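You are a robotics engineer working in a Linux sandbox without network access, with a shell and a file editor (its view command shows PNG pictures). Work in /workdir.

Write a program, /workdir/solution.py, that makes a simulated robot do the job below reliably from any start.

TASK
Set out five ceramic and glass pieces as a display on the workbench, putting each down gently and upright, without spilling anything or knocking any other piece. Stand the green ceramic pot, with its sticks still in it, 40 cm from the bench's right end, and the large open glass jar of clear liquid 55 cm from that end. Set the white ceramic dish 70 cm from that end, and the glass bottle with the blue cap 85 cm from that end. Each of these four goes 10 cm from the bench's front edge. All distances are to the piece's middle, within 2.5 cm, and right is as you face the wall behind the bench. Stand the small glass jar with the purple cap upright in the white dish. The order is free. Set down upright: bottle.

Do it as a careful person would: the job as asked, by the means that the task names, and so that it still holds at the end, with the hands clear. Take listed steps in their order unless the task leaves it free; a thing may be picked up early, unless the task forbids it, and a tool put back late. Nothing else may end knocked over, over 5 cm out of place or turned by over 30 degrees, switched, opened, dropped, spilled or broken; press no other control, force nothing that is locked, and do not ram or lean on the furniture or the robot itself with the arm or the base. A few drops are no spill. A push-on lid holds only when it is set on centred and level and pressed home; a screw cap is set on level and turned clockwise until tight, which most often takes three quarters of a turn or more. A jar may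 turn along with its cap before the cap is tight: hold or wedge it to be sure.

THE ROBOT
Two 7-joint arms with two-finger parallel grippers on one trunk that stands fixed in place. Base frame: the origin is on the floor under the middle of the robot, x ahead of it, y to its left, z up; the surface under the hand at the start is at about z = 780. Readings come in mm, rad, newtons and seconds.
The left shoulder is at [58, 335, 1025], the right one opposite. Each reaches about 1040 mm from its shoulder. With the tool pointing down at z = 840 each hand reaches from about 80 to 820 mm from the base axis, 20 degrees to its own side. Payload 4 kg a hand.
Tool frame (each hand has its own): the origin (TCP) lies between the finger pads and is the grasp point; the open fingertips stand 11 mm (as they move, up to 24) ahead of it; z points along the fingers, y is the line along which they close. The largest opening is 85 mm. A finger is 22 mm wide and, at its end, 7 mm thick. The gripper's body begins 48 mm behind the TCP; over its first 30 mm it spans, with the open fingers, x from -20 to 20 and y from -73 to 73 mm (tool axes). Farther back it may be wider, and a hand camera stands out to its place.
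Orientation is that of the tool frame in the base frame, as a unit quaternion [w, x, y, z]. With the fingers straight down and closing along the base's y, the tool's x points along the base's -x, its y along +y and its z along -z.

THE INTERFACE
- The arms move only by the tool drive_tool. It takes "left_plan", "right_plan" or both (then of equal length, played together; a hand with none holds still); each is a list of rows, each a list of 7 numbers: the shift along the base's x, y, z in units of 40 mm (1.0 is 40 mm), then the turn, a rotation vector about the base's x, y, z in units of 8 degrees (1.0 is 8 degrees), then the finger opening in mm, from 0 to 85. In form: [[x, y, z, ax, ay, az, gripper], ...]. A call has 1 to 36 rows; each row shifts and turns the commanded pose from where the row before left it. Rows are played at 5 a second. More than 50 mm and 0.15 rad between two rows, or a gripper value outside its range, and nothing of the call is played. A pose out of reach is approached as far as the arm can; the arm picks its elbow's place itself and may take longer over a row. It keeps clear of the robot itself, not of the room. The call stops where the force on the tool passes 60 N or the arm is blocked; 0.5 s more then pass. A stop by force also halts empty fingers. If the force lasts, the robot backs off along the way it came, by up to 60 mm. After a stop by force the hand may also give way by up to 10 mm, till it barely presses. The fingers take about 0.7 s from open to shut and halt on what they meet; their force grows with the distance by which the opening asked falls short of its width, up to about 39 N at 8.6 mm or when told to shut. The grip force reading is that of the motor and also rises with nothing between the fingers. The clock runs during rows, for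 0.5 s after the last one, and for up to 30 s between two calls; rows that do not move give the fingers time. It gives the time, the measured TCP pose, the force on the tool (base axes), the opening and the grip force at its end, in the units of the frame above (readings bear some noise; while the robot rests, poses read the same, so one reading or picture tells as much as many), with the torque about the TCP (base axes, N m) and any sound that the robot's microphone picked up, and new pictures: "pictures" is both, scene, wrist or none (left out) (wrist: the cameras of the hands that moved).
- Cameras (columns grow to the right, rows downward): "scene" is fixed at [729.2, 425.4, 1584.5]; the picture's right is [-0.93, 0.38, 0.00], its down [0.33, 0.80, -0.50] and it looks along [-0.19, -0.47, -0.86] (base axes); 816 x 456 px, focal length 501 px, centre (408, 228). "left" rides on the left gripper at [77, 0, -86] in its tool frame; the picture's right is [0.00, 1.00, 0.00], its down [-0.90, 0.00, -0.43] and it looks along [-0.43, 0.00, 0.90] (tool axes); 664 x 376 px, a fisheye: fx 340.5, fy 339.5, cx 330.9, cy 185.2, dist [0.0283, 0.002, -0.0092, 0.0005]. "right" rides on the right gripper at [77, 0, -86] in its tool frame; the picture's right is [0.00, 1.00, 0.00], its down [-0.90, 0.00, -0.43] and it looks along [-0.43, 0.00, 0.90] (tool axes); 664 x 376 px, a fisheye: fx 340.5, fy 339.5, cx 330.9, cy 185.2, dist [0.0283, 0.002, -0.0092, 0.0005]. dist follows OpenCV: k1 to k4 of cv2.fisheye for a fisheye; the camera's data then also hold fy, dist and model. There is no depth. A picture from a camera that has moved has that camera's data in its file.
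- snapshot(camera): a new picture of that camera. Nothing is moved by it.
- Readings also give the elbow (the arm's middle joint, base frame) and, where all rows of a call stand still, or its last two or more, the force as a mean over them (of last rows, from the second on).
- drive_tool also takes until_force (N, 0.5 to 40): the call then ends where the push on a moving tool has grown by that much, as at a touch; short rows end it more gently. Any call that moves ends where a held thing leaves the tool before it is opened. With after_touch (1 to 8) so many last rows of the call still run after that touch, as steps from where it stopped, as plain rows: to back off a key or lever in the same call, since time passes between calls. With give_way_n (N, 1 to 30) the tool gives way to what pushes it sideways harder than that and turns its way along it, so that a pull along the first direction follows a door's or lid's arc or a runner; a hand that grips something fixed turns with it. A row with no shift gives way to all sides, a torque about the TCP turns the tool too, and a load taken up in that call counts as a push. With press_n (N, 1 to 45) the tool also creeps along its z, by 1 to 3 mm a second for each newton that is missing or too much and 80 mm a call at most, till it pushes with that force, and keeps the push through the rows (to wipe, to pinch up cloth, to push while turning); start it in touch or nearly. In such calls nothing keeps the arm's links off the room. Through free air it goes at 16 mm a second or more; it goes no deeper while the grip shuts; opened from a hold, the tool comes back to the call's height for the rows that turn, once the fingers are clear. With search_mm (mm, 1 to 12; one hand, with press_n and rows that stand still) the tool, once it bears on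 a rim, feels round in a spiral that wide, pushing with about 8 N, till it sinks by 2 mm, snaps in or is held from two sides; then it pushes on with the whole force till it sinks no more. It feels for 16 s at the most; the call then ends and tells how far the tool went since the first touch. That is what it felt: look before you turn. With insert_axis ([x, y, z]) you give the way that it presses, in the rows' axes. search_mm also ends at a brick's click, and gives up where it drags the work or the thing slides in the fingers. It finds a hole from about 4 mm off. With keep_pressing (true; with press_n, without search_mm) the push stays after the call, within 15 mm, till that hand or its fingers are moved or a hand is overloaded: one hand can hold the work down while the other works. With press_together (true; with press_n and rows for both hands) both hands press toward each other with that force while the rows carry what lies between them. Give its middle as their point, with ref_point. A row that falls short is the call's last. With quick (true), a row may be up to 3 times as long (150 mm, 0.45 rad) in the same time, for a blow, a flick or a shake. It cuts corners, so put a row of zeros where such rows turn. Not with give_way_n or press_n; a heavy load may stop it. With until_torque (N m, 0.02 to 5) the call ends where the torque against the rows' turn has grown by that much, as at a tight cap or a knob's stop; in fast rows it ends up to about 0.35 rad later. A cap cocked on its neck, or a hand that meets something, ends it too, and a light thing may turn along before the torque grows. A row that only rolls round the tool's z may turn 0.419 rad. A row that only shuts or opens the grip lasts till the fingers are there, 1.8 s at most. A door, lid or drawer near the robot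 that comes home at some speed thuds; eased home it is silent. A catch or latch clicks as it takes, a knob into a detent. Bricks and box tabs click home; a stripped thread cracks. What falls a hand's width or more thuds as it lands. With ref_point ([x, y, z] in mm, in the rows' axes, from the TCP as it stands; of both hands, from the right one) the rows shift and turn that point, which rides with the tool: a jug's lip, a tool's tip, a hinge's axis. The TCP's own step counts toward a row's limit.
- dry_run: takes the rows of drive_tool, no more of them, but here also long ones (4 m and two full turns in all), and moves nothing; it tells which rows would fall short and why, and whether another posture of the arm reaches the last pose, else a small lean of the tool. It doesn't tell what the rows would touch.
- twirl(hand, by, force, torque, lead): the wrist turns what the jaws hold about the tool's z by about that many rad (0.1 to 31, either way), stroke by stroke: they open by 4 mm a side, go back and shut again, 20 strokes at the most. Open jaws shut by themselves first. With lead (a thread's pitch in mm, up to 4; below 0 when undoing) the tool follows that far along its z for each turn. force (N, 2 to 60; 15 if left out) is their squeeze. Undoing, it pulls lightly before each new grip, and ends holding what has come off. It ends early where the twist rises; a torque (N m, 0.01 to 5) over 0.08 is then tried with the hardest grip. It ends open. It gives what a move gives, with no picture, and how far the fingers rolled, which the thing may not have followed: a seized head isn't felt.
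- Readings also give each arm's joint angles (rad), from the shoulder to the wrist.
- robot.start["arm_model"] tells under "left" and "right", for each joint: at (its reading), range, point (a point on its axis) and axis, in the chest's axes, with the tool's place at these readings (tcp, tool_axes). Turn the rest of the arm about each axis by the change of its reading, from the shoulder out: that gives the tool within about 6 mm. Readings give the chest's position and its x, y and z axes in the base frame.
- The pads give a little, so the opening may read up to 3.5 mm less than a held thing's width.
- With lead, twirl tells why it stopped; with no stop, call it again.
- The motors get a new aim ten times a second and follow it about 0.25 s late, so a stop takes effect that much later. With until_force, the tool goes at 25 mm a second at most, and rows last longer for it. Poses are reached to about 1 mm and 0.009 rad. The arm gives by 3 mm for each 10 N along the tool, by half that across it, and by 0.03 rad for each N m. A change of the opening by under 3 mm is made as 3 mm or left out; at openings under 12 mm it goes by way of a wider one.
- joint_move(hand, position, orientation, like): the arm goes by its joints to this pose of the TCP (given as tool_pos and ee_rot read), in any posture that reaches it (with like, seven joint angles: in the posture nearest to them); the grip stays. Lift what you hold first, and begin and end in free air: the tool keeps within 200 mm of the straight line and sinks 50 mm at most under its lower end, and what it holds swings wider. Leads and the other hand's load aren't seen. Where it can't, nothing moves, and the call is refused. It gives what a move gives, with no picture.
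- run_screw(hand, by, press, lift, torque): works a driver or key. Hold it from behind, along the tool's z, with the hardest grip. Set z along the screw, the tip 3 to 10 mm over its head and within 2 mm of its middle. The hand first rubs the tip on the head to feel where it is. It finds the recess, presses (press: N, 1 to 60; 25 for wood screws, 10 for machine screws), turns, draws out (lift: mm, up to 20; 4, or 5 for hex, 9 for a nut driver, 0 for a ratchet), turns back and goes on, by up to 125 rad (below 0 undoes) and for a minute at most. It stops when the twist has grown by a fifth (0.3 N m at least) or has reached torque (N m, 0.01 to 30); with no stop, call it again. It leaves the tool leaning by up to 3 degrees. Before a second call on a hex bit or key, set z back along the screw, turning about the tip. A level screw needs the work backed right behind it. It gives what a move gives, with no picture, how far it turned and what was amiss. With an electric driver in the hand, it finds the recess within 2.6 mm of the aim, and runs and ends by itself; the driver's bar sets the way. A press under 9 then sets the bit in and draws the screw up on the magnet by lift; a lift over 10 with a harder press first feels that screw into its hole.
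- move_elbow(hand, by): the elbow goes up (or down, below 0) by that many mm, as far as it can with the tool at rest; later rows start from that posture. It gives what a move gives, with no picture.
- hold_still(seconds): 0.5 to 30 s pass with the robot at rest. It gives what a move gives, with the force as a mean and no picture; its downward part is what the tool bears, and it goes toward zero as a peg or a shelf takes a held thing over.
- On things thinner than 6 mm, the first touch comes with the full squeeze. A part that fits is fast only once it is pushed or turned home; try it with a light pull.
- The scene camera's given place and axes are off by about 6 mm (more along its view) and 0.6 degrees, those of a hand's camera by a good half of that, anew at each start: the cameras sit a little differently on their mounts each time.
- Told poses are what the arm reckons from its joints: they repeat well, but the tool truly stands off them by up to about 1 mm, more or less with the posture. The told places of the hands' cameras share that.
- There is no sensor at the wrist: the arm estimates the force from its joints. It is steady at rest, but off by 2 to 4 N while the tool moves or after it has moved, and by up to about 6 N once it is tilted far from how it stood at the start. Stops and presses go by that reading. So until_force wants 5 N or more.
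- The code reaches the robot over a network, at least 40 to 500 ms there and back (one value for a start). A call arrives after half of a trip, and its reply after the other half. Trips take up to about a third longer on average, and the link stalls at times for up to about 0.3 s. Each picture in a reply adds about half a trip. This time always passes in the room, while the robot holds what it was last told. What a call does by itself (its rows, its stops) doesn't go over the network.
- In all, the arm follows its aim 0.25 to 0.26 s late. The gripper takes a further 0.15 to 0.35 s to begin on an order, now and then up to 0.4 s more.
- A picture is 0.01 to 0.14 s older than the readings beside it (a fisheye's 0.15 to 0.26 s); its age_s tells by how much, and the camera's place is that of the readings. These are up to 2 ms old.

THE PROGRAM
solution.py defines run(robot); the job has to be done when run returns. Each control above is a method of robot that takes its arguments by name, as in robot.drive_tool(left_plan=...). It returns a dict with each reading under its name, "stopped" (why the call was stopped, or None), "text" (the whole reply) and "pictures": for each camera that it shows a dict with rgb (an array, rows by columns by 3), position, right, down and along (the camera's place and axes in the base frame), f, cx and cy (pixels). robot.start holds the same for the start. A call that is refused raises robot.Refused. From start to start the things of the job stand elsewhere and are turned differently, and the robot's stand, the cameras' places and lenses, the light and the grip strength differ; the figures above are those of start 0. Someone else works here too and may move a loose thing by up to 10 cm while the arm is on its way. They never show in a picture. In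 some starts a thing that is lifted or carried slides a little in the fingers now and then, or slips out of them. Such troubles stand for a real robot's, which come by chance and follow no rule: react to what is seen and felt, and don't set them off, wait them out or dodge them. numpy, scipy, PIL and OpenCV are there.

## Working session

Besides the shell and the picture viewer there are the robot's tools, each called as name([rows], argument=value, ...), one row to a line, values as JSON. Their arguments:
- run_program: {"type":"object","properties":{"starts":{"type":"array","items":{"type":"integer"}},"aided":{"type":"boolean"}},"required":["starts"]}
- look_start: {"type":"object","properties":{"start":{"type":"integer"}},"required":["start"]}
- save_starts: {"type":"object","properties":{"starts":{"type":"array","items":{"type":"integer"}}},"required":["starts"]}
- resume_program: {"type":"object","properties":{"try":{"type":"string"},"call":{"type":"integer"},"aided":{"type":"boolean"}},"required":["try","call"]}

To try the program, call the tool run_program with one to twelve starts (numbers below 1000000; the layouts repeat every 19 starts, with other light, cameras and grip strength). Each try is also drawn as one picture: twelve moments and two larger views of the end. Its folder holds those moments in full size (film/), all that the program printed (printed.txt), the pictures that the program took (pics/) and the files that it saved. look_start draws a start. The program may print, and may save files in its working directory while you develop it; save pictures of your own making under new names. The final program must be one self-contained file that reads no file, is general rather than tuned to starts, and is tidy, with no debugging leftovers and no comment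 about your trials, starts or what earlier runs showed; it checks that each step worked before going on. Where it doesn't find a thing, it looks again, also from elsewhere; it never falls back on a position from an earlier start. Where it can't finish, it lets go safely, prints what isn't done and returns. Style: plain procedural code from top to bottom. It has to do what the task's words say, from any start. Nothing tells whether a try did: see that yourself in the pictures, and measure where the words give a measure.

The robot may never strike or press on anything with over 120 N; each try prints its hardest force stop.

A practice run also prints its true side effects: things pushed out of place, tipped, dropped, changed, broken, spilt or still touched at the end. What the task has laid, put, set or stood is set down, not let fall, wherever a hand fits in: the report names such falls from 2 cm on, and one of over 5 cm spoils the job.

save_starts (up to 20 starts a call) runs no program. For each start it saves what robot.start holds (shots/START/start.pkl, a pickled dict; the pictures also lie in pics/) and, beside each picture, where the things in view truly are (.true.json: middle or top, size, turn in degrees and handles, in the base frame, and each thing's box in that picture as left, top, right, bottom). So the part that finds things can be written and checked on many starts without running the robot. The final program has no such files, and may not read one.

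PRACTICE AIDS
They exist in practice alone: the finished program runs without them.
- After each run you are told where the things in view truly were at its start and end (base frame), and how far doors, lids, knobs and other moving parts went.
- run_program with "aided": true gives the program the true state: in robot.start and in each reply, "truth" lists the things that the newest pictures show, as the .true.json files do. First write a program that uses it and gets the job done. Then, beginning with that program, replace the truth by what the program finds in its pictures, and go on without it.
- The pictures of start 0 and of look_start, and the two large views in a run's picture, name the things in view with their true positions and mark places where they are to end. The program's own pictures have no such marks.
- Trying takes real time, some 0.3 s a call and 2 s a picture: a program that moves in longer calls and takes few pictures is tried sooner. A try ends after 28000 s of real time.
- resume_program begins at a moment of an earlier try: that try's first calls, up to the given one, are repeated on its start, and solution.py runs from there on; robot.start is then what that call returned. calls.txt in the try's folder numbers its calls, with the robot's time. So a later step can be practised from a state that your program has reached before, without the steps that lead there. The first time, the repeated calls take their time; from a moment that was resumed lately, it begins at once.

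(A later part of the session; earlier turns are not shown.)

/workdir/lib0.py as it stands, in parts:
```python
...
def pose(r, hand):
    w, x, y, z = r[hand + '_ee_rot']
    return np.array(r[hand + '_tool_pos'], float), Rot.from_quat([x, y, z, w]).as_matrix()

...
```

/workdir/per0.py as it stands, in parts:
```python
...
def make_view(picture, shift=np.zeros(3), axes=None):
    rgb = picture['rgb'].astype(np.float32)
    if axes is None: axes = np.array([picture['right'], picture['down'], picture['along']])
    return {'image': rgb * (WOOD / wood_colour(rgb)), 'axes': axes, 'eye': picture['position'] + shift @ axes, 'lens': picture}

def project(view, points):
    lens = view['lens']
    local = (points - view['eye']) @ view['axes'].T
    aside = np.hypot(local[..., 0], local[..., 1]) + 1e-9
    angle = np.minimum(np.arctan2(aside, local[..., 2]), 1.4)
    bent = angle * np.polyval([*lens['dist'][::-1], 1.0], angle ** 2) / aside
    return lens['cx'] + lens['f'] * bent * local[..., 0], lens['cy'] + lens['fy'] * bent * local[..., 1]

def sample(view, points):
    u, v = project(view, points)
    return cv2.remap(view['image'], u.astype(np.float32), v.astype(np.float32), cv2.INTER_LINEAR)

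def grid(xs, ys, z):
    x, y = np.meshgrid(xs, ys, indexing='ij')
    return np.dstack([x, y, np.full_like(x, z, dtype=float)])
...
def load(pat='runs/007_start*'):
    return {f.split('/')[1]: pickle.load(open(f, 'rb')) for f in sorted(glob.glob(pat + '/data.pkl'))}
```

View /tmp/a.png

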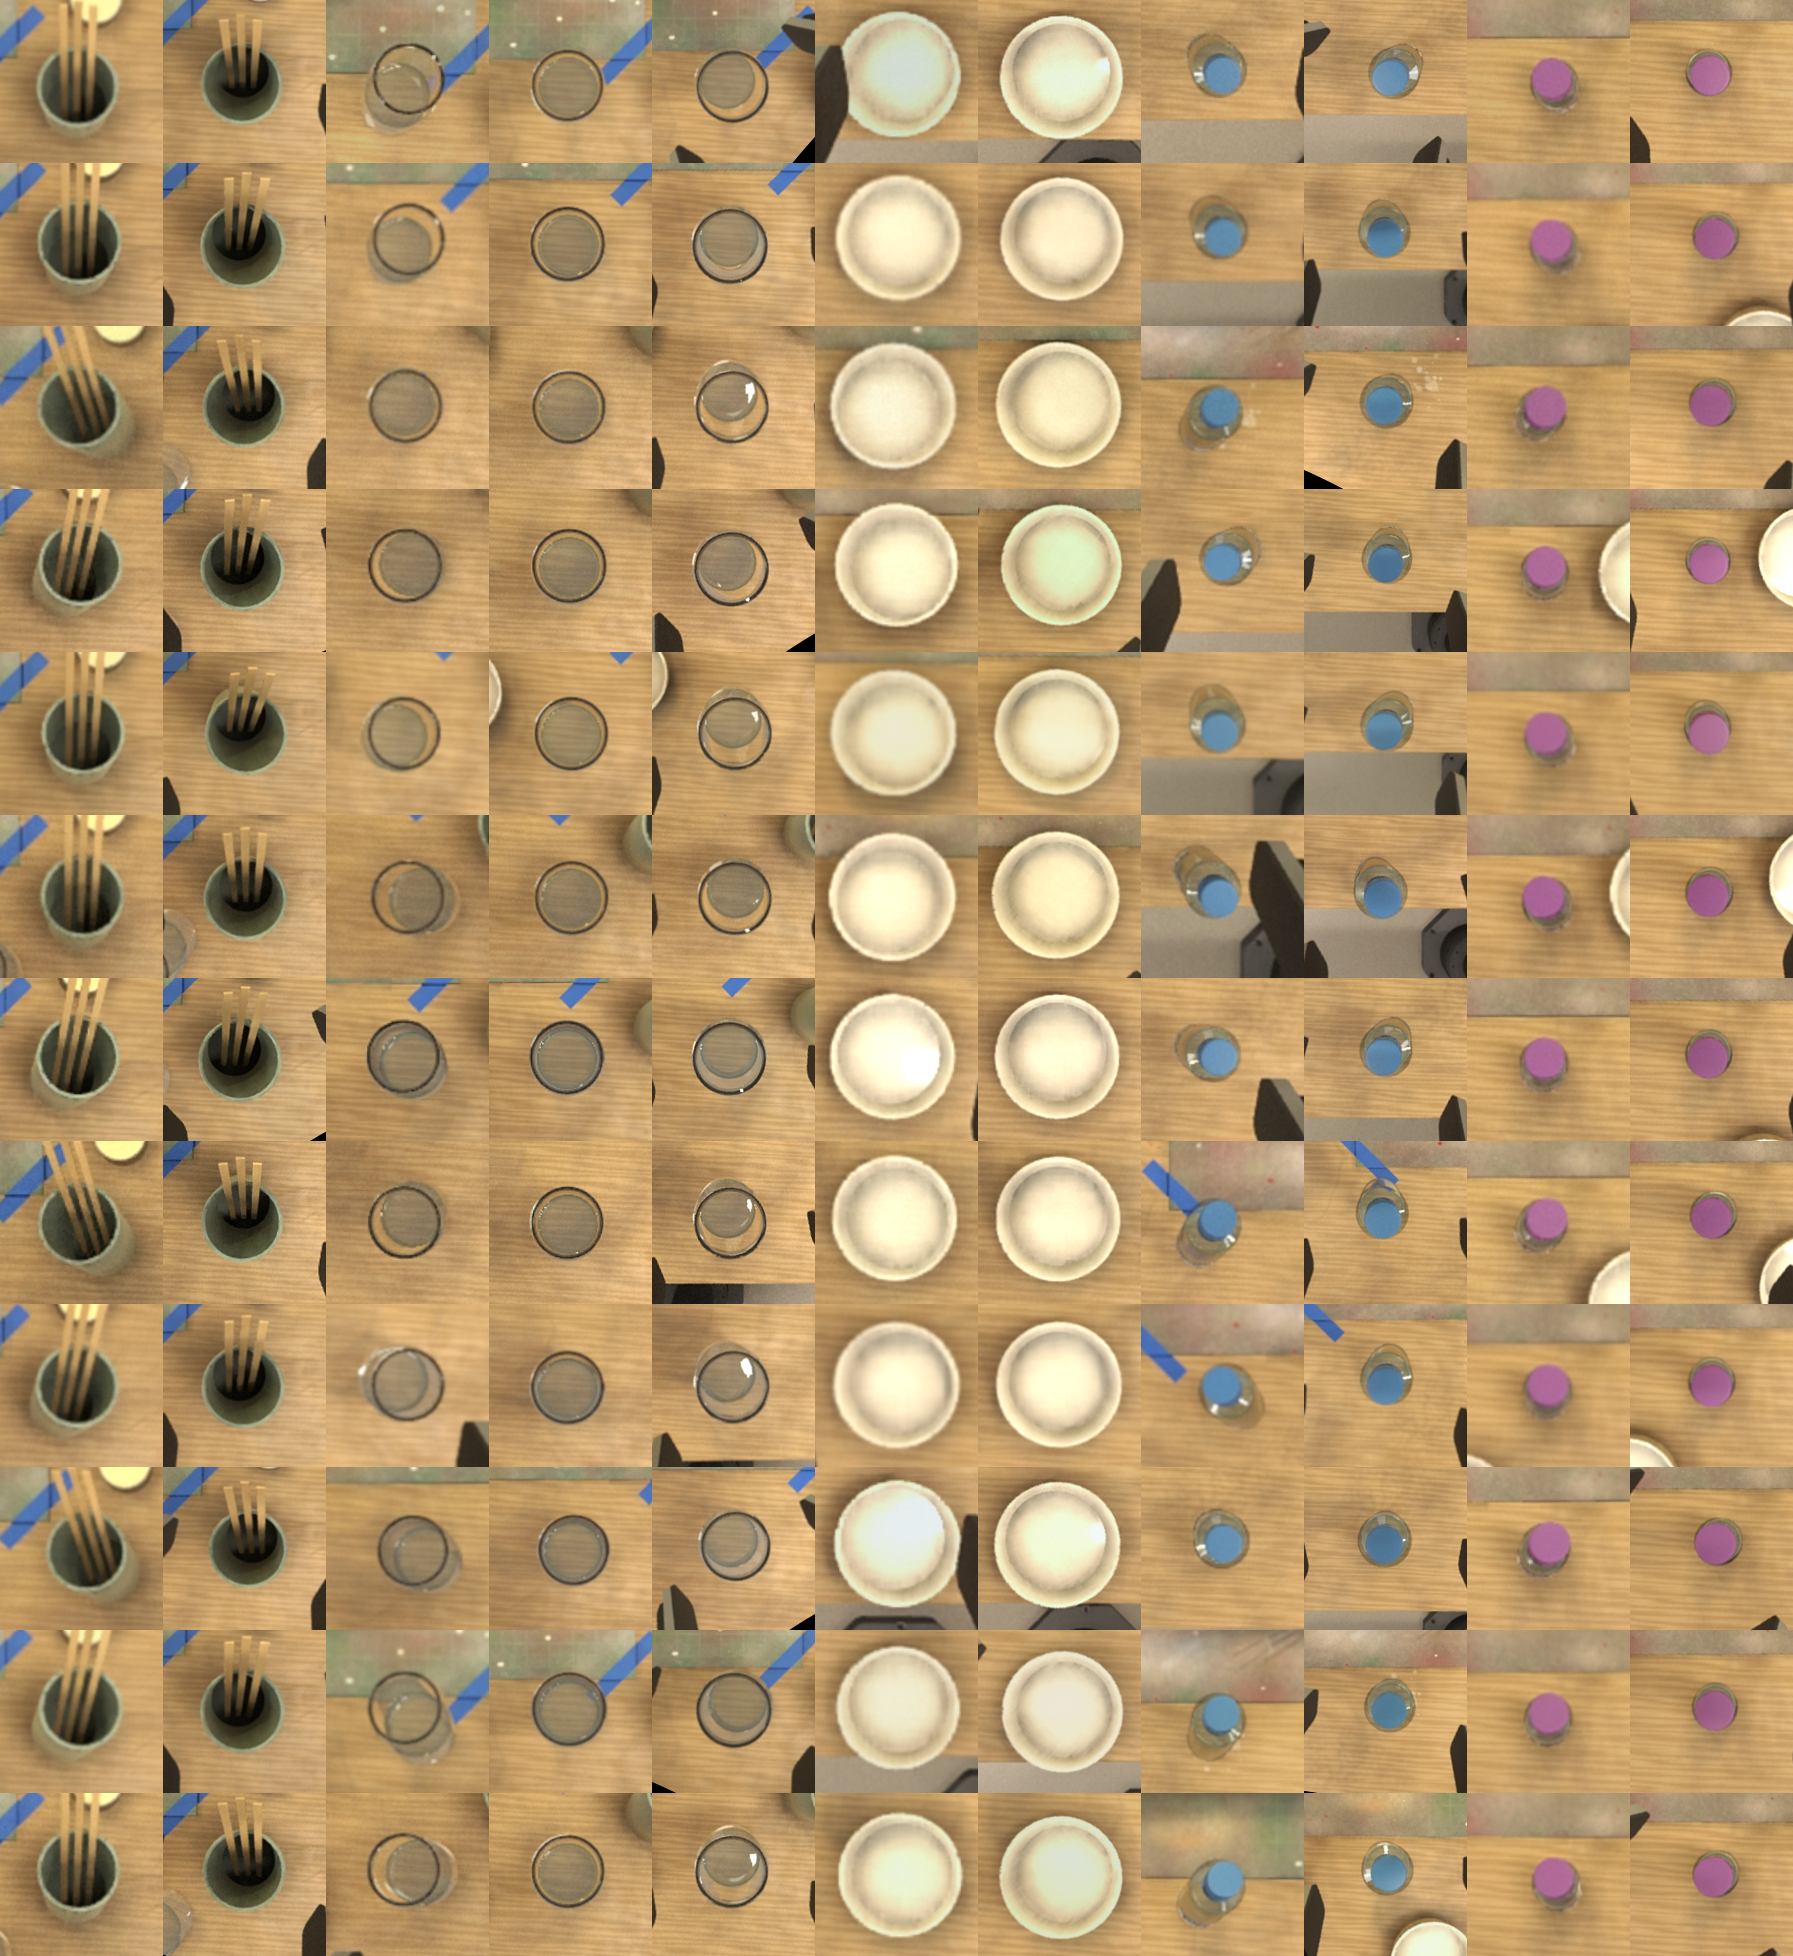

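```bash
cd /workdir && cat > per1.py <<'EOF'
from per0 import *
from scipy.optimize import least_squares
PIECES = {
 'brush pot': dict(mark_z=85, mark_r=30.0),
 'rinsing jar': dict(mark_z=85, mark_r=28.0),
 'thinner dish': dict(mark_z=25, mark_r=49.5),
 'thinner bottle': dict(mark_z=91, mark_r=15.0),
 'cement jar': dict(mark_z=51, mark_r=16.5)}

def outline_evidence(name, at):
    if name == 'brush pot':
        (_, inside, _), (red, green, _) = at(-2.0), at(1.5)
        return np.minimum((green - inside) / 0.2, (green - red + 0.14) / 0.03 )
    if name == 'rinsing jar':
        return (np.minimum(at(-3.0)[1], at(3.0)[1]) - at(0.0)[1]) / 0.2
    inside, outside = at(-2.0), at(2.0)
    if name == 'thinner dish':
        return np.minimum(inside[2] - outside[2], 3 * (inside[2] - np.log(125))) / 0.3
    if name == 'thinner bottle':
        tint = [c[2] - c[0] for c in (inside, outside)]
    else:
        tint = [np.minimum(c[0], c[2]) - c[1] for c in (inside, outside)]
    return np.minimum(tint[0] - tint[1], 4 * tint[0]) / 0.5

def logs(view, pts):
    u, v = project(view, pts)
    im = cv2.remap(view['image'], u.astype(np.float32), v.astype(np.float32), cv2.INTER_LINEAR, borderMode=cv2.BORDER_CONSTANT, borderValue=(np.nan,)*3)
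    return np.log(im + 8).transpose(2, 0, 1)

def score_map(view, name, xs, ys, z):
    p = PIECES[name]; step = xs[1] - xs[0]
    pad = int((p['mark_r'] + 5) / step) + 1
    X = xs[0] + step * np.arange(-pad, len(xs) + pad); Y = ys[0] + step * np.arange(-pad, len(ys) + pad)
    flat = np.ascontiguousarray(logs(view, grid(X, Y, z + p['mark_z'])))
    total = 0
    for a in np.linspace(0, 2 * np.pi, 32, endpoint=False):
        def at(dr):
            i, j = pad + np.rint((p['mark_r'] + dr) / step * np.array([np.cos(a), np.sin(a)])).astype(int)
            return flat[:, i:i + len(xs), j:j + len(ys)]
        total = total + np.fmin(np.fmax(outline_evidence(name, at), 0), 1)
    return total / 32

def fit_circle(view, name, centre, z):
    p = PIECES[name]
    a = np.linspace(0, 2 * np.pi, 90, endpoint=False)
    ways = np.column_stack([np.cos(a), np.sin(a)])
    radii = p['mark_r'] + np.arange(-4, 4.01, 0.2)
    radius = p['mark_r']
    for _ in range(2):
        def at(dr):
            xy = centre + ways[:, None] * (radii + dr)[:, None]
            return logs(view, np.dstack([xy, np.full(xy.shape[:2], z + p['mark_z'])]))
        ev = np.nan_to_num(outline_evidence(name, at))
        peak = ev.max(axis=1, keepdims=True)
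        w = np.maximum(ev - 0.6 * peak, 0) + 1e-9
        found = (w * radii).sum(axis=1) / w.sum(axis=1)
        good = peak[:, 0] > 0.4
        if good.sum() < 10: return centre, radius, 0
        A = np.column_stack([ways, np.ones(len(a))])[good]
        fit = least_squares(lambda q: A @ q - found[good], [0, 0, p['mark_r']], loss='cauchy', f_scale=0.5)
        centre, radius = centre + fit.x[:2], fit.x[2]
    return centre, radius, (np.abs(fit.fun) < 1.2).sum() / len(a)
EOF
cat > ev1.py <<'EOF'
from per1 import *
import time
A=load(); R=[]
t0=time.time();nn=0
for k,D in A.items():
    T={t['name']:t for t in D[-1]['truth']}
    fx=T['workbench']['top'][0]-130
    for i,d in enumerate(D[:-1]):
        v=make_view(d['pic']); e=v['eye']
        xs=np.arange(fx,fx+360,1.5); ys=np.arange(e[1]-280,e[1]+280,1.5)
        for n in PIECES:
            c=np.array(T[n]['centre'][:2]); nn+=1
            S=score_map(v,n,xs,ys,780)
            dist=np.hypot(xs[:,None]-c[0],ys[None]-c[1])
            far=np.where(dist>15,S,0); a,b=np.unravel_index(far.argmax(),S.shape)
            cf,rf,qf=fit_circle(v,n,np.array([xs[a],ys[b]]),780)
            rec=dict(k=k,i=i,tag=d['tag'],cam=d['cam'],n=n,false=far.max(),fpos=(xs[a]-fx,ys[b]-T['workbench']['top'][1]+950),fq=qf,fr=rf,true=None)
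            if dist.min()<2:
                near=np.where(dist<=15,S,0); a,b=np.unravel_index(near.argmax(),S.shape)
                cc,r,q=fit_circle(v,n,np.array([xs[a],ys[b]]),780)
                P=np.array([*c,780+PIECES[n]['mark_z']]); u,w=project(v,P)
                rec.update(true=near.max(),err=cc-c,r=r,q=q,uv=(u,w),ang=np.degrees(np.arctan2(np.linalg.norm(c-e[:2]),e[2]-P[2])),c=cc,P=P)
            R.append(rec)
print((time.time()-t0)/nn)
pickle.dump(R,open('/tmp/R.pkl','wb'))
for n in PIECES:
    Q=[r for r in R if r['n']==n]
    print(n,'false',[(round(float(r['false']),2),round(r['fq'],2),round(r['fr'],1),tuple(int(x) for x in r['fpos'])) for r in sorted(Q,key=lambda r:-r['false'])[:5]])
    for lo,hi in ((0,12),(12,22),(22,32),(32,42),(42,60)):
        W=[r for r in Q if r['true'] is not None and lo<=r['ang']<hi and 30<r['uv'][1] and (r['uv'][1]<205 or (abs(r['uv'][0]-331)<60 and r['uv'][1]<300)) and 30<r['uv'][0]<630]
        if W: print('   ',lo,hi,len(W),'score',np.percentile([r['true'] for r in W],[0,10,50]).round(2),'q',np.percentile([r['q'] for r in W],[0,10,50]).round(2),'r',np.percentile([r['r'] for r in W],[0,50,100]).round(1),'err',np.percentile([np.linalg.norm(r['err']) for r in W],[50,100]).round(1))
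EOF
python3 ev1.py 2>&1 | sed 's/np.float64//g'
```

```text
0.020801241565168948
brush pot false [(0.81, (0.94), (31.2), (232, 853)), (0.79, (0.92), (30.8), (55, 969)), (0.72, (1.0), (31.4), (79, 816)), (0.7, (0.78), (29.1), (241, 664)), (0.7, (0.97), (31.7), (115, 910))]
    0 12 22 score [0.56 0.86 0.9 ] q [0.79 0.81 0.85] r [28.3 29.9 30.9] err [2.5 4.7]
    12 22 14 score [0.84 0.87 0.89] q [0.86 0.86 0.88] r [28.8 29.6 30.2] err [3.1 5.8]
    22 32 18 score [0.84 0.85 0.88] q [0.83 0.85 0.87] r [28.7 29.8 30.5] err [2.7 6.6]
    32 42 26 score [0.73 0.82 0.85] q [0.83 0.83 0.85] r [28.6 29.6 30.7] err [3.9 9.1]
    42 60 5 score [0.79 0.81 0.84] q [0.81 0.82 0.87] r [28.8 29.5 30.3] err [3.7 6.8]
rinsing jar false [(0.52, (0.82), (27.6), (232, 853)), (0.45, (0.88), (27.5), (55, 969)), (0.44, (1.0), (26.4), (141, 628)), (0.43, (0.83), (28.1), (210, 761)), (0.41, (0.76), (28.2), (81, 816))]
    0 12 24 score [0.51 0.78 0.96] q [0.98 0.99 1.  ] r [26.6 28.1 28.9] err [2.7 4.6]
    12 22 13 score [0.66 0.78 0.94] q [0.93 0.95 1.  ] r [26.9 27.8 28.1] err [2.7 5.3]
    22 32 10 score [0.57 0.69 0.89] q [0.94 0.95 0.98] r [26.7 27.7 28.4] err [4.8 8. ]
    32 42 17 score [0.59 0.76 0.9 ] q [0.91 0.92 0.98] r [26.8 27.7 28.4] err [4.2 9. ]
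    42 60 4 score [0.67 0.7  0.82] q [0.8  0.83 0.91] r [27.5 27.9 28.1] err [5.9 9.1]
thinner dish false [(0.54, (1.0), (48.7), (64, 926)), (0.44, (0.71), (46.5), (246, 476)), (0.4, (0.24), (49.5), (264, 567)), (0.39, (0.79), (46.9), (216, 455)), (0.38, (0.83), (45.9), (244, 459))]
    0 12 21 score [0.95 0.96 1.  ] q [1. 1. 1.] r [48.2 50.  50.9] err [3.1 5.6]
    12 22 20 score [0.94 0.97 1.  ] q [0.92 1.   1.  ] r [48.6 50.1 51. ] err [3.  6.4]
    22 32 11 score [0.75 0.86 1.  ] q [0.72 0.94 1.  ] r [49.3 50.4 51.3] err [2.8 5.9]
    32 42 17 score [0.88 0.94 0.99] q [0.91 1.   1.  ] r [48.8 50.4 51.2] err [2.7 8.3]
    42 60 6 score [0.84 0.85 0.96] q [0.84 0.91 1.  ] r [48.7 50.8 51.5] err [ 3.3 11.8]
thinner bottle false [(0.64, (0.62), (13.4), (216, 1101)), (0.56, (0.63), (13.8), (82, 1217)), (0.5, (0.62), (13.8), (99, 1053)), (0.49, (0.61), (13.5), (232, 1101)), (0.49, (0.61), (13.6), (81, 1223))]
    0 12 17 score [0.98 0.99 1.  ] q [0.99 1.   1.  ] r [14.6 15.  15.6] err [2.6 4.8]
    12 22 19 score [0.85 0.9  0.95] q [0.68 0.81 0.91] r [14.7 15.5 16.1] err [2.6 5.9]
    22 32 13 score [0.65 0.7  0.76] q [0.62 0.7  0.73] r [15.2 15.6 17.1] err [3.5 5.5]
    32 42 6 score [0.56 0.63 0.72] q [0.67 0.67 0.67] r [14.8 15.1 17.5] err [3.5 5.4]
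    42 60 6 score [0.57 0.61 0.67] q [0.51 0.56 0.66] r [14.2 15.3 15.5] err [ 7.8 11.7]
cement jar false [(0.54, (0.62), (15.1), (214, 946)), (0.54, (0.61), (14.8), (220, 941)), (0.48, (0.6), (15.0), (217, 944)), (0.39, (0.66), (17.3), (228, 947)), (0.36, (0.67), (17.0), (232, 951))]
    0 12 23 score [0.97 0.98 0.99] q [1. 1. 1.] r [16.3 16.8 17.2] err [3.3 5.2]
    12 22 15 score [0.79 0.81 0.88] q [0.8  0.84 1.  ] r [16.6 17.1 17.5] err [3.7 6.3]
    22 32 27 score [0.58 0.62 0.69] q [0.57 0.61 0.69] r [16.9 17.9 18.7] err [3.1 6.9]
    32 42 19 score [0.54 0.59 0.65] q [0.58 0.64 0.67] r [15.7 16.6 17. ] err [ 5.2 10.7]
    42 60 8 score [0.45 0.51 0.62] q [0.6  0.61 0.66] r [14.8 16.5 17.3] err [ 7.9 12.3]
```

```bash
cd /workdir && python3 - <<'EOF'
import re
s=open('per1.py').read()
s=s.replace("""'brush pot': dict(mark_z=85, mark_r=30.0),
 'rinsing jar': dict(mark_z=85, mark_r=28.0),
 'thinner dish': dict(mark_z=25, mark_r=49.5),
 'thinner bottle': dict(mark_z=91, mark_r=15.0),
 'cement jar': dict(mark_z=51, mark_r=16.5)}""","""'brush pot': dict(mark_z=85, mark_r=30.0, cap=0),
 'rinsing jar': dict(mark_z=86, mark_r=28.0, cap=0),
 'thinner dish': dict(mark_z=25, mark_r=50, cap=0),
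 'thinner bottle': dict(mark_z=96, mark_r=15.0, cap=12),
 'cement jar': dict(mark_z=56, mark_r=16.5, cap=12)}""")
s=s.replace("return np.minimum((green - inside) / 0.2, (green - red + 0.14) / 0.03 )","return np.minimum.reduce([green - inside, 6 * (green - red + 0.14), np.log(165) - inside]) / 0.2")
s=s.replace("return (np.minimum(at(-3.0)[1], at(3.0)[1]) - at(0.0)[1]) / 0.2","return (np.minimum.reduce([at(-3.0)[1], at(3.0)[1]]).clip(None, np.log(175)) - at(0.0)[1]) / 0.2")
s=s.replace("inside, outside = at(-2.0), at(2.0)","inside, outside = at(-2.5), at(2.5)")
s=s.replace("grid(X, Y, z + p['mark_z'])","grid(X, Y, z + p['mark_z'] - p['cap'] / 2)")
s=s.replace("""        def at(dr):
            xy =""","""        level = z + p['mark_z'] - p['cap'] * (ways @ (view['eye'][:2] - centre) > p['mark_r'])
        def at(dr):
            xy =""").replace("np.full(xy.shape[:2], z + p['mark_z'])","np.broadcast_to(level[:, None], xy.shape[:2])")
open('per1.py','w').write(s)
EOF
python3 ev1.py 2>&1 | sed 's/np.float64//g'
cat > cal1.py <<'EOF'
from per1 import *
from scipy.spatial.transform import Rotation as Rot
A=load(); R=pickle.load(open('/tmp/R.pkl','rb'))
out={}
for k,D in A.items():
    for cam in ('right','left'):
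        obs=[]
        for r in R:
            if r['k']==k and r['cam']==cam and r['true'] is not None and r['q']>0.75 and r['ang']<45:
                v=make_view(D[r['i']]['pic']); 
                obs.append((v['eye'],v['axes'],(np.array([*r['c'],r['P'][2]])-v['eye'])@v['axes'].T,r['P'],r['n']))
        def res(q):
            o=[]
            for e,ax,loc,P,n in obs:
                e2=e+q[:3]@ax; d=Rot.from_rotvec(q[3:]/300).apply(loc)@ax
                o+=list((e2+d*(P[2]-e2[2])/d[2]-P)[:2])
            return np.r_[o,q*0.15]
        f=least_squares(res,np.zeros(6),loss='soft_l1')
        out[k,cam]=f.x
        print(k,cam,len(obs),f.x[:3].round(1),np.degrees(f.x[3:]/300).round(2),'rms',f.fun[:-6].std().round(2))
pickle.dump(out,open('/tmp/mount.pkl','wb'))
ims=[]
for k in list(A)[:8]:
    im=np.median([make_view(d['pic'])['image'] for d in A[k] if d['cam']=='left' and d['tag'] in('survey','first')],axis=0)
    ims.append(cv2.resize(np.hstack([im[205:305,170:250],im[205:305,420:500]]),None,fx=2.5,fy=2.5))
cv2.imwrite('/tmp/a.png',np.vstack([np.hstack(ims[:4]),np.hstack(ims[4:])])[...,::-1].clip(0,255).astype(np.uint8))
EOF
python3 cal1.py
```

```text
0.028075333854608368
brush pot false [(0.69, (0.78), (29.2), (241, 664)), (0.63, (0.49), (29.7), (1, 792)), (0.62, (0.66), (30.0), (237, 653)), (0.55, (0.43), (29.9), (4, 321)), (0.55, (0.3), (28.1), (9, 553))]
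    0 12 22 score [0.55 0.86 0.9 ] q [0.8  0.81 0.86] r [28.3 29.9 30.8] err [2.5 4.7]
    12 22 14 score [0.84 0.87 0.89] q [0.84 0.86 0.88] r [28.7 29.5 30.1] err [3.1 5.8]
    22 32 18 score [0.84 0.85 0.88] q [0.83 0.85 0.87] r [28.5 29.7 30.3] err [2.7 6.6]
    32 42 26 score [0.72 0.81 0.85] q [0.83 0.83 0.84] r [28.5 29.5 30.6] err [3.9 9.1]
    42 60 5 score [0.78 0.81 0.84] q [0.81 0.82 0.84] r [28.6 29.4 30.1] err [3.8 6.8]
rinsing jar false [(0.47, (1.0), (26.2), (141, 628)), (0.36, (0.44), (29.8), (153, 719)), (0.35, (0.32), (27.6), (225, 524)), (0.34, (0.46), (25.9), (22, 879)), (0.34, (0.56), (25.3), (1, 796))]
    0 12 24 score [0.49 0.79 0.96] q [0.98 0.99 1.  ] r [26.5 28.  28.7] err [2.7 4.5]
    12 22 13 score [0.62 0.76 0.93] q [0.93 0.95 1.  ] r [26.8 27.7 28. ] err [2.7 5.1]
    22 32 10 score [0.57 0.6  0.91] q [0.94 0.95 0.98] r [26.6 27.6 28.3] err [4.4 8.4]
    32 42 17 score [0.55 0.71 0.88] q [0.91 0.92 0.98] r [26.8 27.6 28.2] err [4.2 8.8]
    42 60 4 score [0.62 0.68 0.87] q [0.8  0.83 0.9 ] r [27.3 27.7 28. ] err [5.2 8.2]
thinner dish false [(0.58, (1.0), (48.8), (64, 926)), (0.42, (0.72), (46.9), (246, 475)), (0.39, (0.27), (50.3), (264, 567)), (0.39, (0.82), (46.4), (244, 459)), (0.39, (0.39), (46.7), (121, 793))]
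    0 12 21 score [0.96 1.   1.  ] q [0.99 1.   1.  ] r [48.3 50.  51. ] err [3.  5.5]
    12 22 20 score [0.94 0.99 1.  ] q [0.92 0.99 1.  ] r [48.7 50.2 51. ] err [3.  6.4]
    22 32 11 score [0.75 0.95 1.  ] q [0.72 0.96 1.  ] r [49.4 50.6 51.3] err [2.9 5.9]
    32 42 17 score [0.88 0.99 1.  ] q [0.9 1.  1. ] r [48.9 50.5 51.3] err [2.7 8.3]
    42 60 6 score [0.92 0.93 0.99] q [0.84 0.91 1.  ] r [48.8 50.9 51.6] err [ 3.2 11.8]
thinner bottle false [(0.7, (0.93), (15.5), (249, 844)), (0.68, (0.87), (14.7), (217, 1103)), (0.67, (0.73), (15.9), (82, 1217)), (0.65, (0.96), (14.9), (232, 1101)), (0.65, (1.0), (14.4), (97, 1051))]
    0 12 17 score [1. 1. 1.] q [0.94 0.98 1.  ] r [14.1 14.7 15.1] err [2.8 4.7]
    12 22 18 score [0.96 0.98 1.  ] q [0.96 0.97 1.  ] r [13.7 14.6 15. ] err [3.  6.1]
    22 32 13 score [0.74 0.79 0.87] q [0.8  0.83 0.97] r [14.7 14.8 15.1] err [2.3 6.4]
    32 42 7 score [0.61 0.69 0.77] q [0.84 0.9  0.97] r [14.6 14.8 15.3] err [4.5 7.4]
    42 60 6 score [0.65 0.67 0.72] q [0.88 0.89 0.91] r [14.6 15.5 15.7] err [4.7 6.8]
cement jar false [(0.67, (0.91), (16.2), (220, 943)), (0.63, (0.97), (17.0), (228, 947)), (0.6, (0.9), (16.7), (214, 946)), (0.59, (0.92), (16.0), (217, 944)), (0.52, (1.0), (16.8), (232, 951))]
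    0 12 23 score [0.99 0.99 1.  ] q [1. 1. 1.] r [15.8 16.3 16.8] err [3.3 5.6]
    12 22 14 score [0.91 0.93 0.95] q [0.97 1.   1.  ] r [15.7 16.3 16.6] err [3.5 5. ]
    22 32 27 score [0.69 0.71 0.77] q [1. 1. 1.] r [16.  16.3 16.8] err [3.  7.4]
    32 42 19 score [0.61 0.68 0.7 ] q [0.91 0.95 1.  ] r [16.  16.4 16.9] err [4.3 7.2]
    42 60 8 score [0.53 0.62 0.68] q [0.82 0.82 0.89] r [15.9 16.6 17. ] err [ 5.1 10.1]
007_start20 right 10 [ 3.4 -1.1 -3.2] [ 0.39 -0.15  0.39] rms 0.35
007_start20 left 18 [-0.4  3.3 -4.7] [-0.11 -0.13 -0.3 ] rms 0.48
007_start21 right 13 [ 3.4 -0.3  5.3] [-0.26 -0.29 -0.18] rms 0.44
007_start21 left 21 [ 0.   3.3 -3.9] [-0.24 -0.26 -0.04] rms 0.37
007_start25 right 15 [ 1.1 -0.2  0.5] [-0.22  0.09  0.26] rms 0.2
007_start25 left 24 [ 1.7  0.8 -0.4] [0.02 0.02 0.16] rms 0.31
007_start29 right 13 [0.9 1.4 4.5] [-0.52  0.08  0.11] rms 0.35
007_start29 left 24 [ 0.6  2.2 -9.4] [-0.54  0.23 -0.17] rms 0.42
007_start30 right 16 [-0.3 -0.4  1.6] [-0.13 -0.15 -0.08] rms 0.33
007_start30 left 22 [ 1.9  0.7 -0.6] [ 0.01  0.08 -0.08] rms 0.26
007_start31 right 12 [-0.5 -2.1  2.5] [-0.32 -0.04  0.13] rms 0.28
007_start31 left 24 [ 2.1 -0.1  2.8] [ 0.06  0.25 -0.05] rms 0.5
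007_start37 right 12 [2.4 1.2 1.7] [-0.16  0.2  -0.29] rms 0.21
007_start37 left 21 [ 2.6  0.6 -2.1] [-0.15 -0.03  0.08] rms 0.44
007_start41 right 13 [ 2.5  0.8 -2.4] [0.13 0.03 0.05] rms 0.27
007_start41 left 21 [ 2.2  1.6 -1.8] [-0.27 -0.1   0.11] rms 0.45
007_start42 right 9 [ 0.2 -0.9  0.4] [-0.05  0.48  0.36] rms 0.37
007_start42 left 23 [ 1.2 -0.9  0. ] [-0.27 -0.13  0.23] rms 0.41
007_start43 right 10 [-2.3 -1.3 -7.6] [-0.19 -0.01  0.14] rms 0.19
007_start43 left 21 [2.5 2.8 1.9] [-0.23 -0.5  -0.02] rms 0.37
007_start47 right 12 [0.2 2.5 5.3] [0.12 0.28 0.03] rms 0.55
007_start47 left 22 [-2.8 -0.9 -8.7] [-0.21  0.31  0.28] rms 0.48
007_start57 right 14 [0.6 1.8 0.1] [-0.23  0.39 -0.38] rms 0.3
007_start57 left 27 [-2.9 -0.5 -6.1] [ 0.11  0.09 -0.38] rms 0.34
```

View /tmp/a.png

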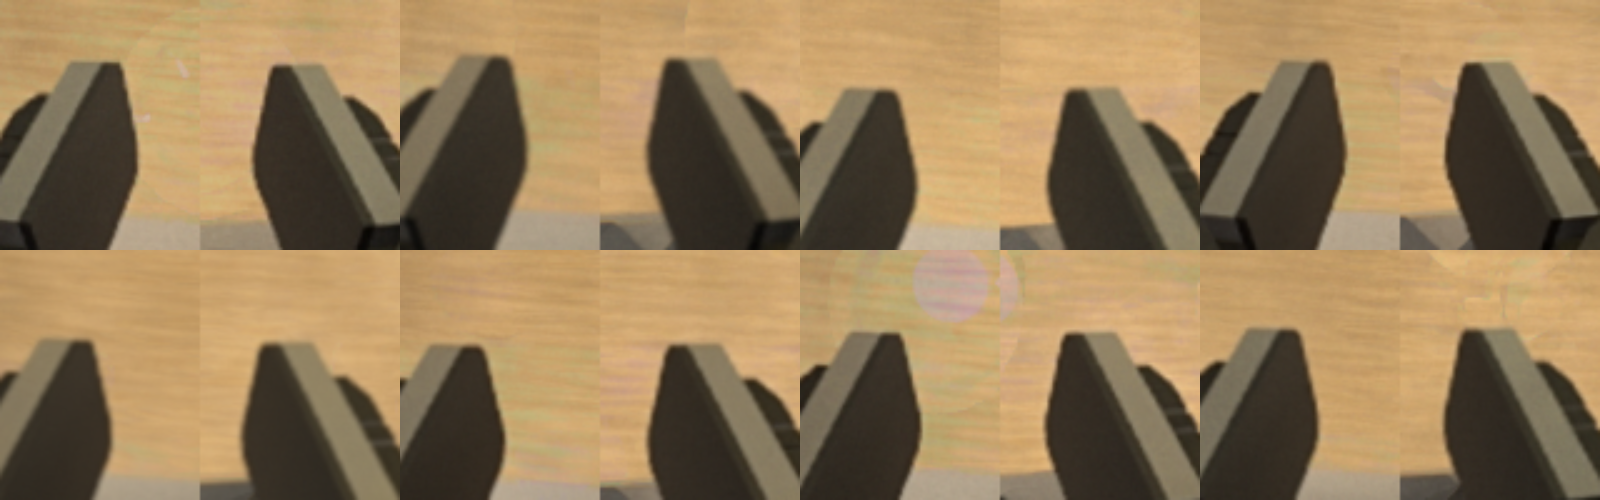

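```bash
cd /workdir && cat > cal2.py <<'EOF'
from per1 import *
from scipy.spatial.transform import Rotation as Rot
from scipy import ndimage
from lib0 import pose
A=load(); M=pickle.load(open('/tmp/mount.pkl','rb'))
def tips(views):
    red=np.median([v['image'][...,0] for v in views],axis=0)
    red=cv2.resize(red[200:285],None,fx=4,fy=4,interpolation=cv2.INTER_LINEAR)
    out=[]
    for lo,hi,pick in ((150,290,np.max),(374,514,np.min)):
        patch=red[:,4*lo:4*hi]
        lab,n=ndimage.label(patch<0.62*np.median(patch[:60]))
        r,c=np.nonzero(lab==1+np.bincount(lab.ravel())[1:].argmax())
        out+=[lo+(pick(c)-1.5)/4,200+(r.min()-1.5)/4]
    return np.array(out)
F={}
for (k,cam),q in M.items():
    D=[d for d in A[k] if d['cam']==cam and d['tag'] in('survey','first')]
    F[k,cam]=(tips([make_view(d['pic']) for d in D]),D[-1],q)
def pred(d,cam,q,par):
    p,R=pose(d['state'],cam)
    pic=d['pic']; ax=np.array([pic['right'],pic['down'],pic['along']])
    v=dict(lens=pic,eye=pic['position']+q[:3]@ax,axes=Rot.from_rotvec(q[3:]/300).as_matrix().T@ax)
    pts=np.array([[-10,-par[0],11],[11,-44,par[1]],[-10,par[0],11],[11,44,par[1]]])@R.T+p
    u,w=project(v,pts); return np.array([u[0],w[1],u[2],w[3]])
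f=least_squares(lambda par:np.concatenate([pred(d,cam,q,par)-t for (k,cam),(t,d,q) in F.items()]),[42.5,11])
print(f.x,f.fun.reshape(-1,4).std(axis=0),f.fun.reshape(-1,4).mean(axis=0))
S={}
for (k,cam),(t,d,q) in F.items():
    g=least_squares(lambda s:pred(d,cam,np.r_[s,0,0,0],f.x)-t,np.zeros(3))
    S[k,cam]=g.x
    print(k,cam,t,g.x.round(1),q[:3].round(1),np.abs(g.fun).max().round(1))
pickle.dump(S,open('/tmp/shift.pkl','wb'))
R=pickle.load(open('/tmp/R.pkl','rb'))
E={}
for r in R:
    if r['true'] is not None and r['q']>.75 and r['ang']<35:
        v=make_view(A[r['k']][r['i']]['pic'],S[r['k'],r['cam']])
        c,rad,q=fit_circle(v,r['n'],r['P'][:2],780)
        E.setdefault((r['n'],r['tag'].split()[0] if r['tag'].endswith(r['n']) else 'other'),[]).append([*(c-r['P'][:2]),rad])
for k,e in sorted(E.items()):
    e=np.array(e); print(k,len(e),'mean',e.mean(axis=0).round(2),'std',e.std(axis=0).round(2),'max',np.linalg.norm(e[:,:2],axis=1).max().round(1))
# bench height
for k,D in A.items():
    T={t['name']:t for t in D[-1]['truth']}; fx=T['workbench']['top'][0]-130
    zs=np.arange(760,801,1.0); tot=0; each=[]
    for cam in ('right','left'):
        V=[make_view(d['pic'],S[k,cam]) for d in D if d['cam']==cam and d['tag']=='survey']
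        for a,b in zip(V,V[1:]):
            mid=(a['eye']+b['eye'])/2; sc=[]
            for z in zs:
                g=grid(mid[0]+np.arange(-40,190,2.),mid[1]+np.arange(-120,120,2.),z)
                P=[np.log(sample(v,g)[...,2]+8) for v in (a,b)]
                P=[np.clip(cv2.GaussianBlur(p,(0,0),1)-cv2.GaussianBlur(p,(0,0),5),-.05,.05) for p in P]
                sc.append(np.mean(P[0]*P[1])/P[0].std()/P[1].std())
            each.append(zs[np.argmax(sc)]); tot=tot+np.array(sc)
    print(k,each,zs[tot.argmax()],(tot.max()/5).round(2),(tot.min()/5).round(2))
EOF
python3 cal2.py | sed 's/np.float64//g'
```

```text
[43.45681629  6.89974674] [1.19595268 1.25108563 1.07050978 1.24441679] [-0.67709983 -0.02821532 -0.68215954  0.00729446]
007_start20 right [215.125 242.625 432.375 242.625] [ 3.  -1.7 -3. ] [ 3.4 -1.1 -3.2] 0.3
007_start20 left [224.375 229.625 440.875 230.875] [-0.6  4.5 -4.1] [-0.4  3.3 -4.7] 0.6
007_start21 right [209.625 240.375 439.875 242.375] [2.8 0.3 4.4] [ 3.4 -0.3  5.3] 0.6
007_start21 left [220.125 227.375 438.375 228.375] [-0.6  3.5 -3.4] [ 0.   3.3 -3.9] 0.3
007_start25 right [217.625 240.625 440.375 239.125] [-0.  -0.1  0.3] [ 1.1 -0.2  0.5] 1.1
007_start25 left [216.125 240.875 438.625 240.375] [1.6 1.1 0. ] [ 1.7  0.8 -0.4] 0.4
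007_start29 right [213.625 235.375 442.375 235.125] [1.  2.7 3.1] [0.9 1.4 4.5] 0.2
007_start29 left [227.875 229.375 437.625 229.875] [ 1.2  3.1 -9.6] [ 0.6  2.2 -9.4] 0.3
007_start30 right [218.375 241.625 443.375 242.375] [-0.3 -0.4  1.8] [-0.3 -0.4  1.6] 0.2
007_start30 left [213.875 240.875 436.375 242.125] [2.1 0.5 0. ] [ 1.9  0.7 -0.6] 0.4
007_start31 right [220.625 245.125 445.375 243.875] [-1.4 -1.4  1.4] [-0.5 -2.1  2.5] 0.6
007_start31 left [211.375 243.125 438.625 242.625] [1.8 0.3 3.1] [ 2.1 -0.1  2.8] 0.3
007_start37 right [210.875 235.375 436.125 237.375] [2.7 2.  1.4] [2.4 1.2 1.7] 0.7
007_start37 left [217.875 237.875 437.625 238.125] [ 2.5  0.6 -2. ] [ 2.6  0.6 -2.1] 0.0
007_start41 right [214.625 236.875 434.375 237.875] [ 2.1  0.6 -1.5] [ 2.5  0.8 -2.4] 0.1
007_start41 left [216.625 236.375 437.125 236.375] [ 1.3  2.4 -1.3] [ 2.2  1.6 -1.8] 0.2
007_start42 right [221.375 245.875 443.625 243.875] [-0.1 -1.5  0. ] [ 0.2 -0.9  0.4] 1.1
007_start42 left [218.625 240.625 441.375 239.875] [ 0.1 -1.2  0.2] [ 1.2 -0.9  0. ] 0.7
007_start43 right [232.375 238.625 441.875 238.125] [-3.2 -0.8 -8.6] [-2.3 -1.3 -7.6] 0.1
007_start43 left [211.875 233.625 438.875 234.625] [1.2 3.  1.8] [2.5 2.8 1.9] 0.4
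007_start47 right [214.625 233.875 446.375 233.875] [0.4 2.8 4.7] [0.2 2.5 5.3] 0.2
007_start47 left [228.375 238.125 438.625 237.625] [-2.1 -1.  -8.2] [-2.8 -0.9 -8.7] 0.2
007_start57 right [213.625 235.125 435.625 235.625] [ 2.2  1.9 -0.5] [0.6 1.8 0.1] 0.0
007_start57 left [231.625 240.625 445.625 241.375] [-2.6 -0.4 -5.9] [-2.9 -0.5 -6.1] 0.9
('brush pot', 'above') 12 mean [ 0.09  0.34 29.84] std [0.53 0.81 0.15] max 2.0
('brush pot', 'hover') 12 mean [ 0.33  0.74 29.73] std [0.56 0.88 0.13] max 2.6
('brush pot', 'other') 37 mean [ 0.58  0.79 29.52] std [1.21 1.28 0.23] max 4.7
('cement jar', 'above') 12 mean [ 0.26  0.05 16.41] std [0.58 0.79 0.11] max 2.1
('cement jar', 'hover') 12 mean [ 0.24  0.3  16.65] std [0.8  0.81 0.05] max 1.7
('cement jar', 'other') 51 mean [ 0.56  0.41 16.49] std [1.37 1.01 0.15] max 3.8
('rinsing jar', 'above') 12 mean [ 0.09  0.33 27.8 ] std [0.54 0.62 0.12] max 1.5
('rinsing jar', 'hover') 12 mean [-0.03  0.53 27.87] std [0.62 0.85 0.14] max 2.6
('rinsing jar', 'other') 31 mean [ 0.24  0.46 27.56] std [1.2  1.15 0.15] max 3.3
('thinner bottle', 'above') 12 mean [-0.19  0.18 14.65] std [0.5  0.36 0.12] max 1.4
('thinner bottle', 'hover') 12 mean [ 0.62  0.19 14.89] std [0.75 0.48 0.06] max 1.9
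('thinner bottle', 'other') 34 mean [ 0.55  0.17 14.97] std [1.13 1.15 0.2 ] max 2.8
('thinner dish', 'above') 12 mean [5.000e-01 5.000e-02 5.027e+01] std [0.85 0.73 0.07] max 2.0
('thinner dish', 'hover') 12 mean [ 0.4   0.41 50.31] std [0.89 0.9  0.12] max 2.4
('thinner dish', 'other') 46 mean [ 0.93  0.41 50.51] std [1.19 1.27 0.2 ] max 4.5
007_start20 [(783.0), (785.0), (781.0), (779.0), (781.0)] 782.0 0.75 0.49
007_start21 [(783.0), (785.0), (781.0), (786.0), (785.0)] 783.0 0.76 0.49
007_start25 [(784.0), (783.0), (783.0), (784.0), (785.0)] 784.0 0.73 0.42
007_start29 [(783.0), (783.0), (782.0), (782.0), (800.0)] 784.0 0.69 0.45
007_start30 [(781.0), (783.0), (782.0), (783.0), (800.0)] 784.0 0.74 0.47
007_start31 [(783.0), (785.0), (780.0), (785.0), (800.0)] 784.0 0.72 0.44
007_start37 [(780.0), (782.0), (783.0), (785.0), (791.0)] 783.0 0.69 0.45
007_start41 [(781.0), (783.0), (780.0), (783.0), (800.0)] 783.0 0.66 0.4
007_start42 [(785.0), (785.0), (785.0), (794.0), (787.0)] 786.0 0.66 0.35
007_start43 [(782.0), (786.0), (782.0), (785.0), (785.0)] 784.0 0.77 0.45
007_start47 [(780.0), (784.0), (781.0), (784.0), (786.0)] 783.0 0.69 0.45
007_start57 [(776.0), (780.0), (782.0), (780.0), (796.0)] 781.0 0.66 0.47
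```

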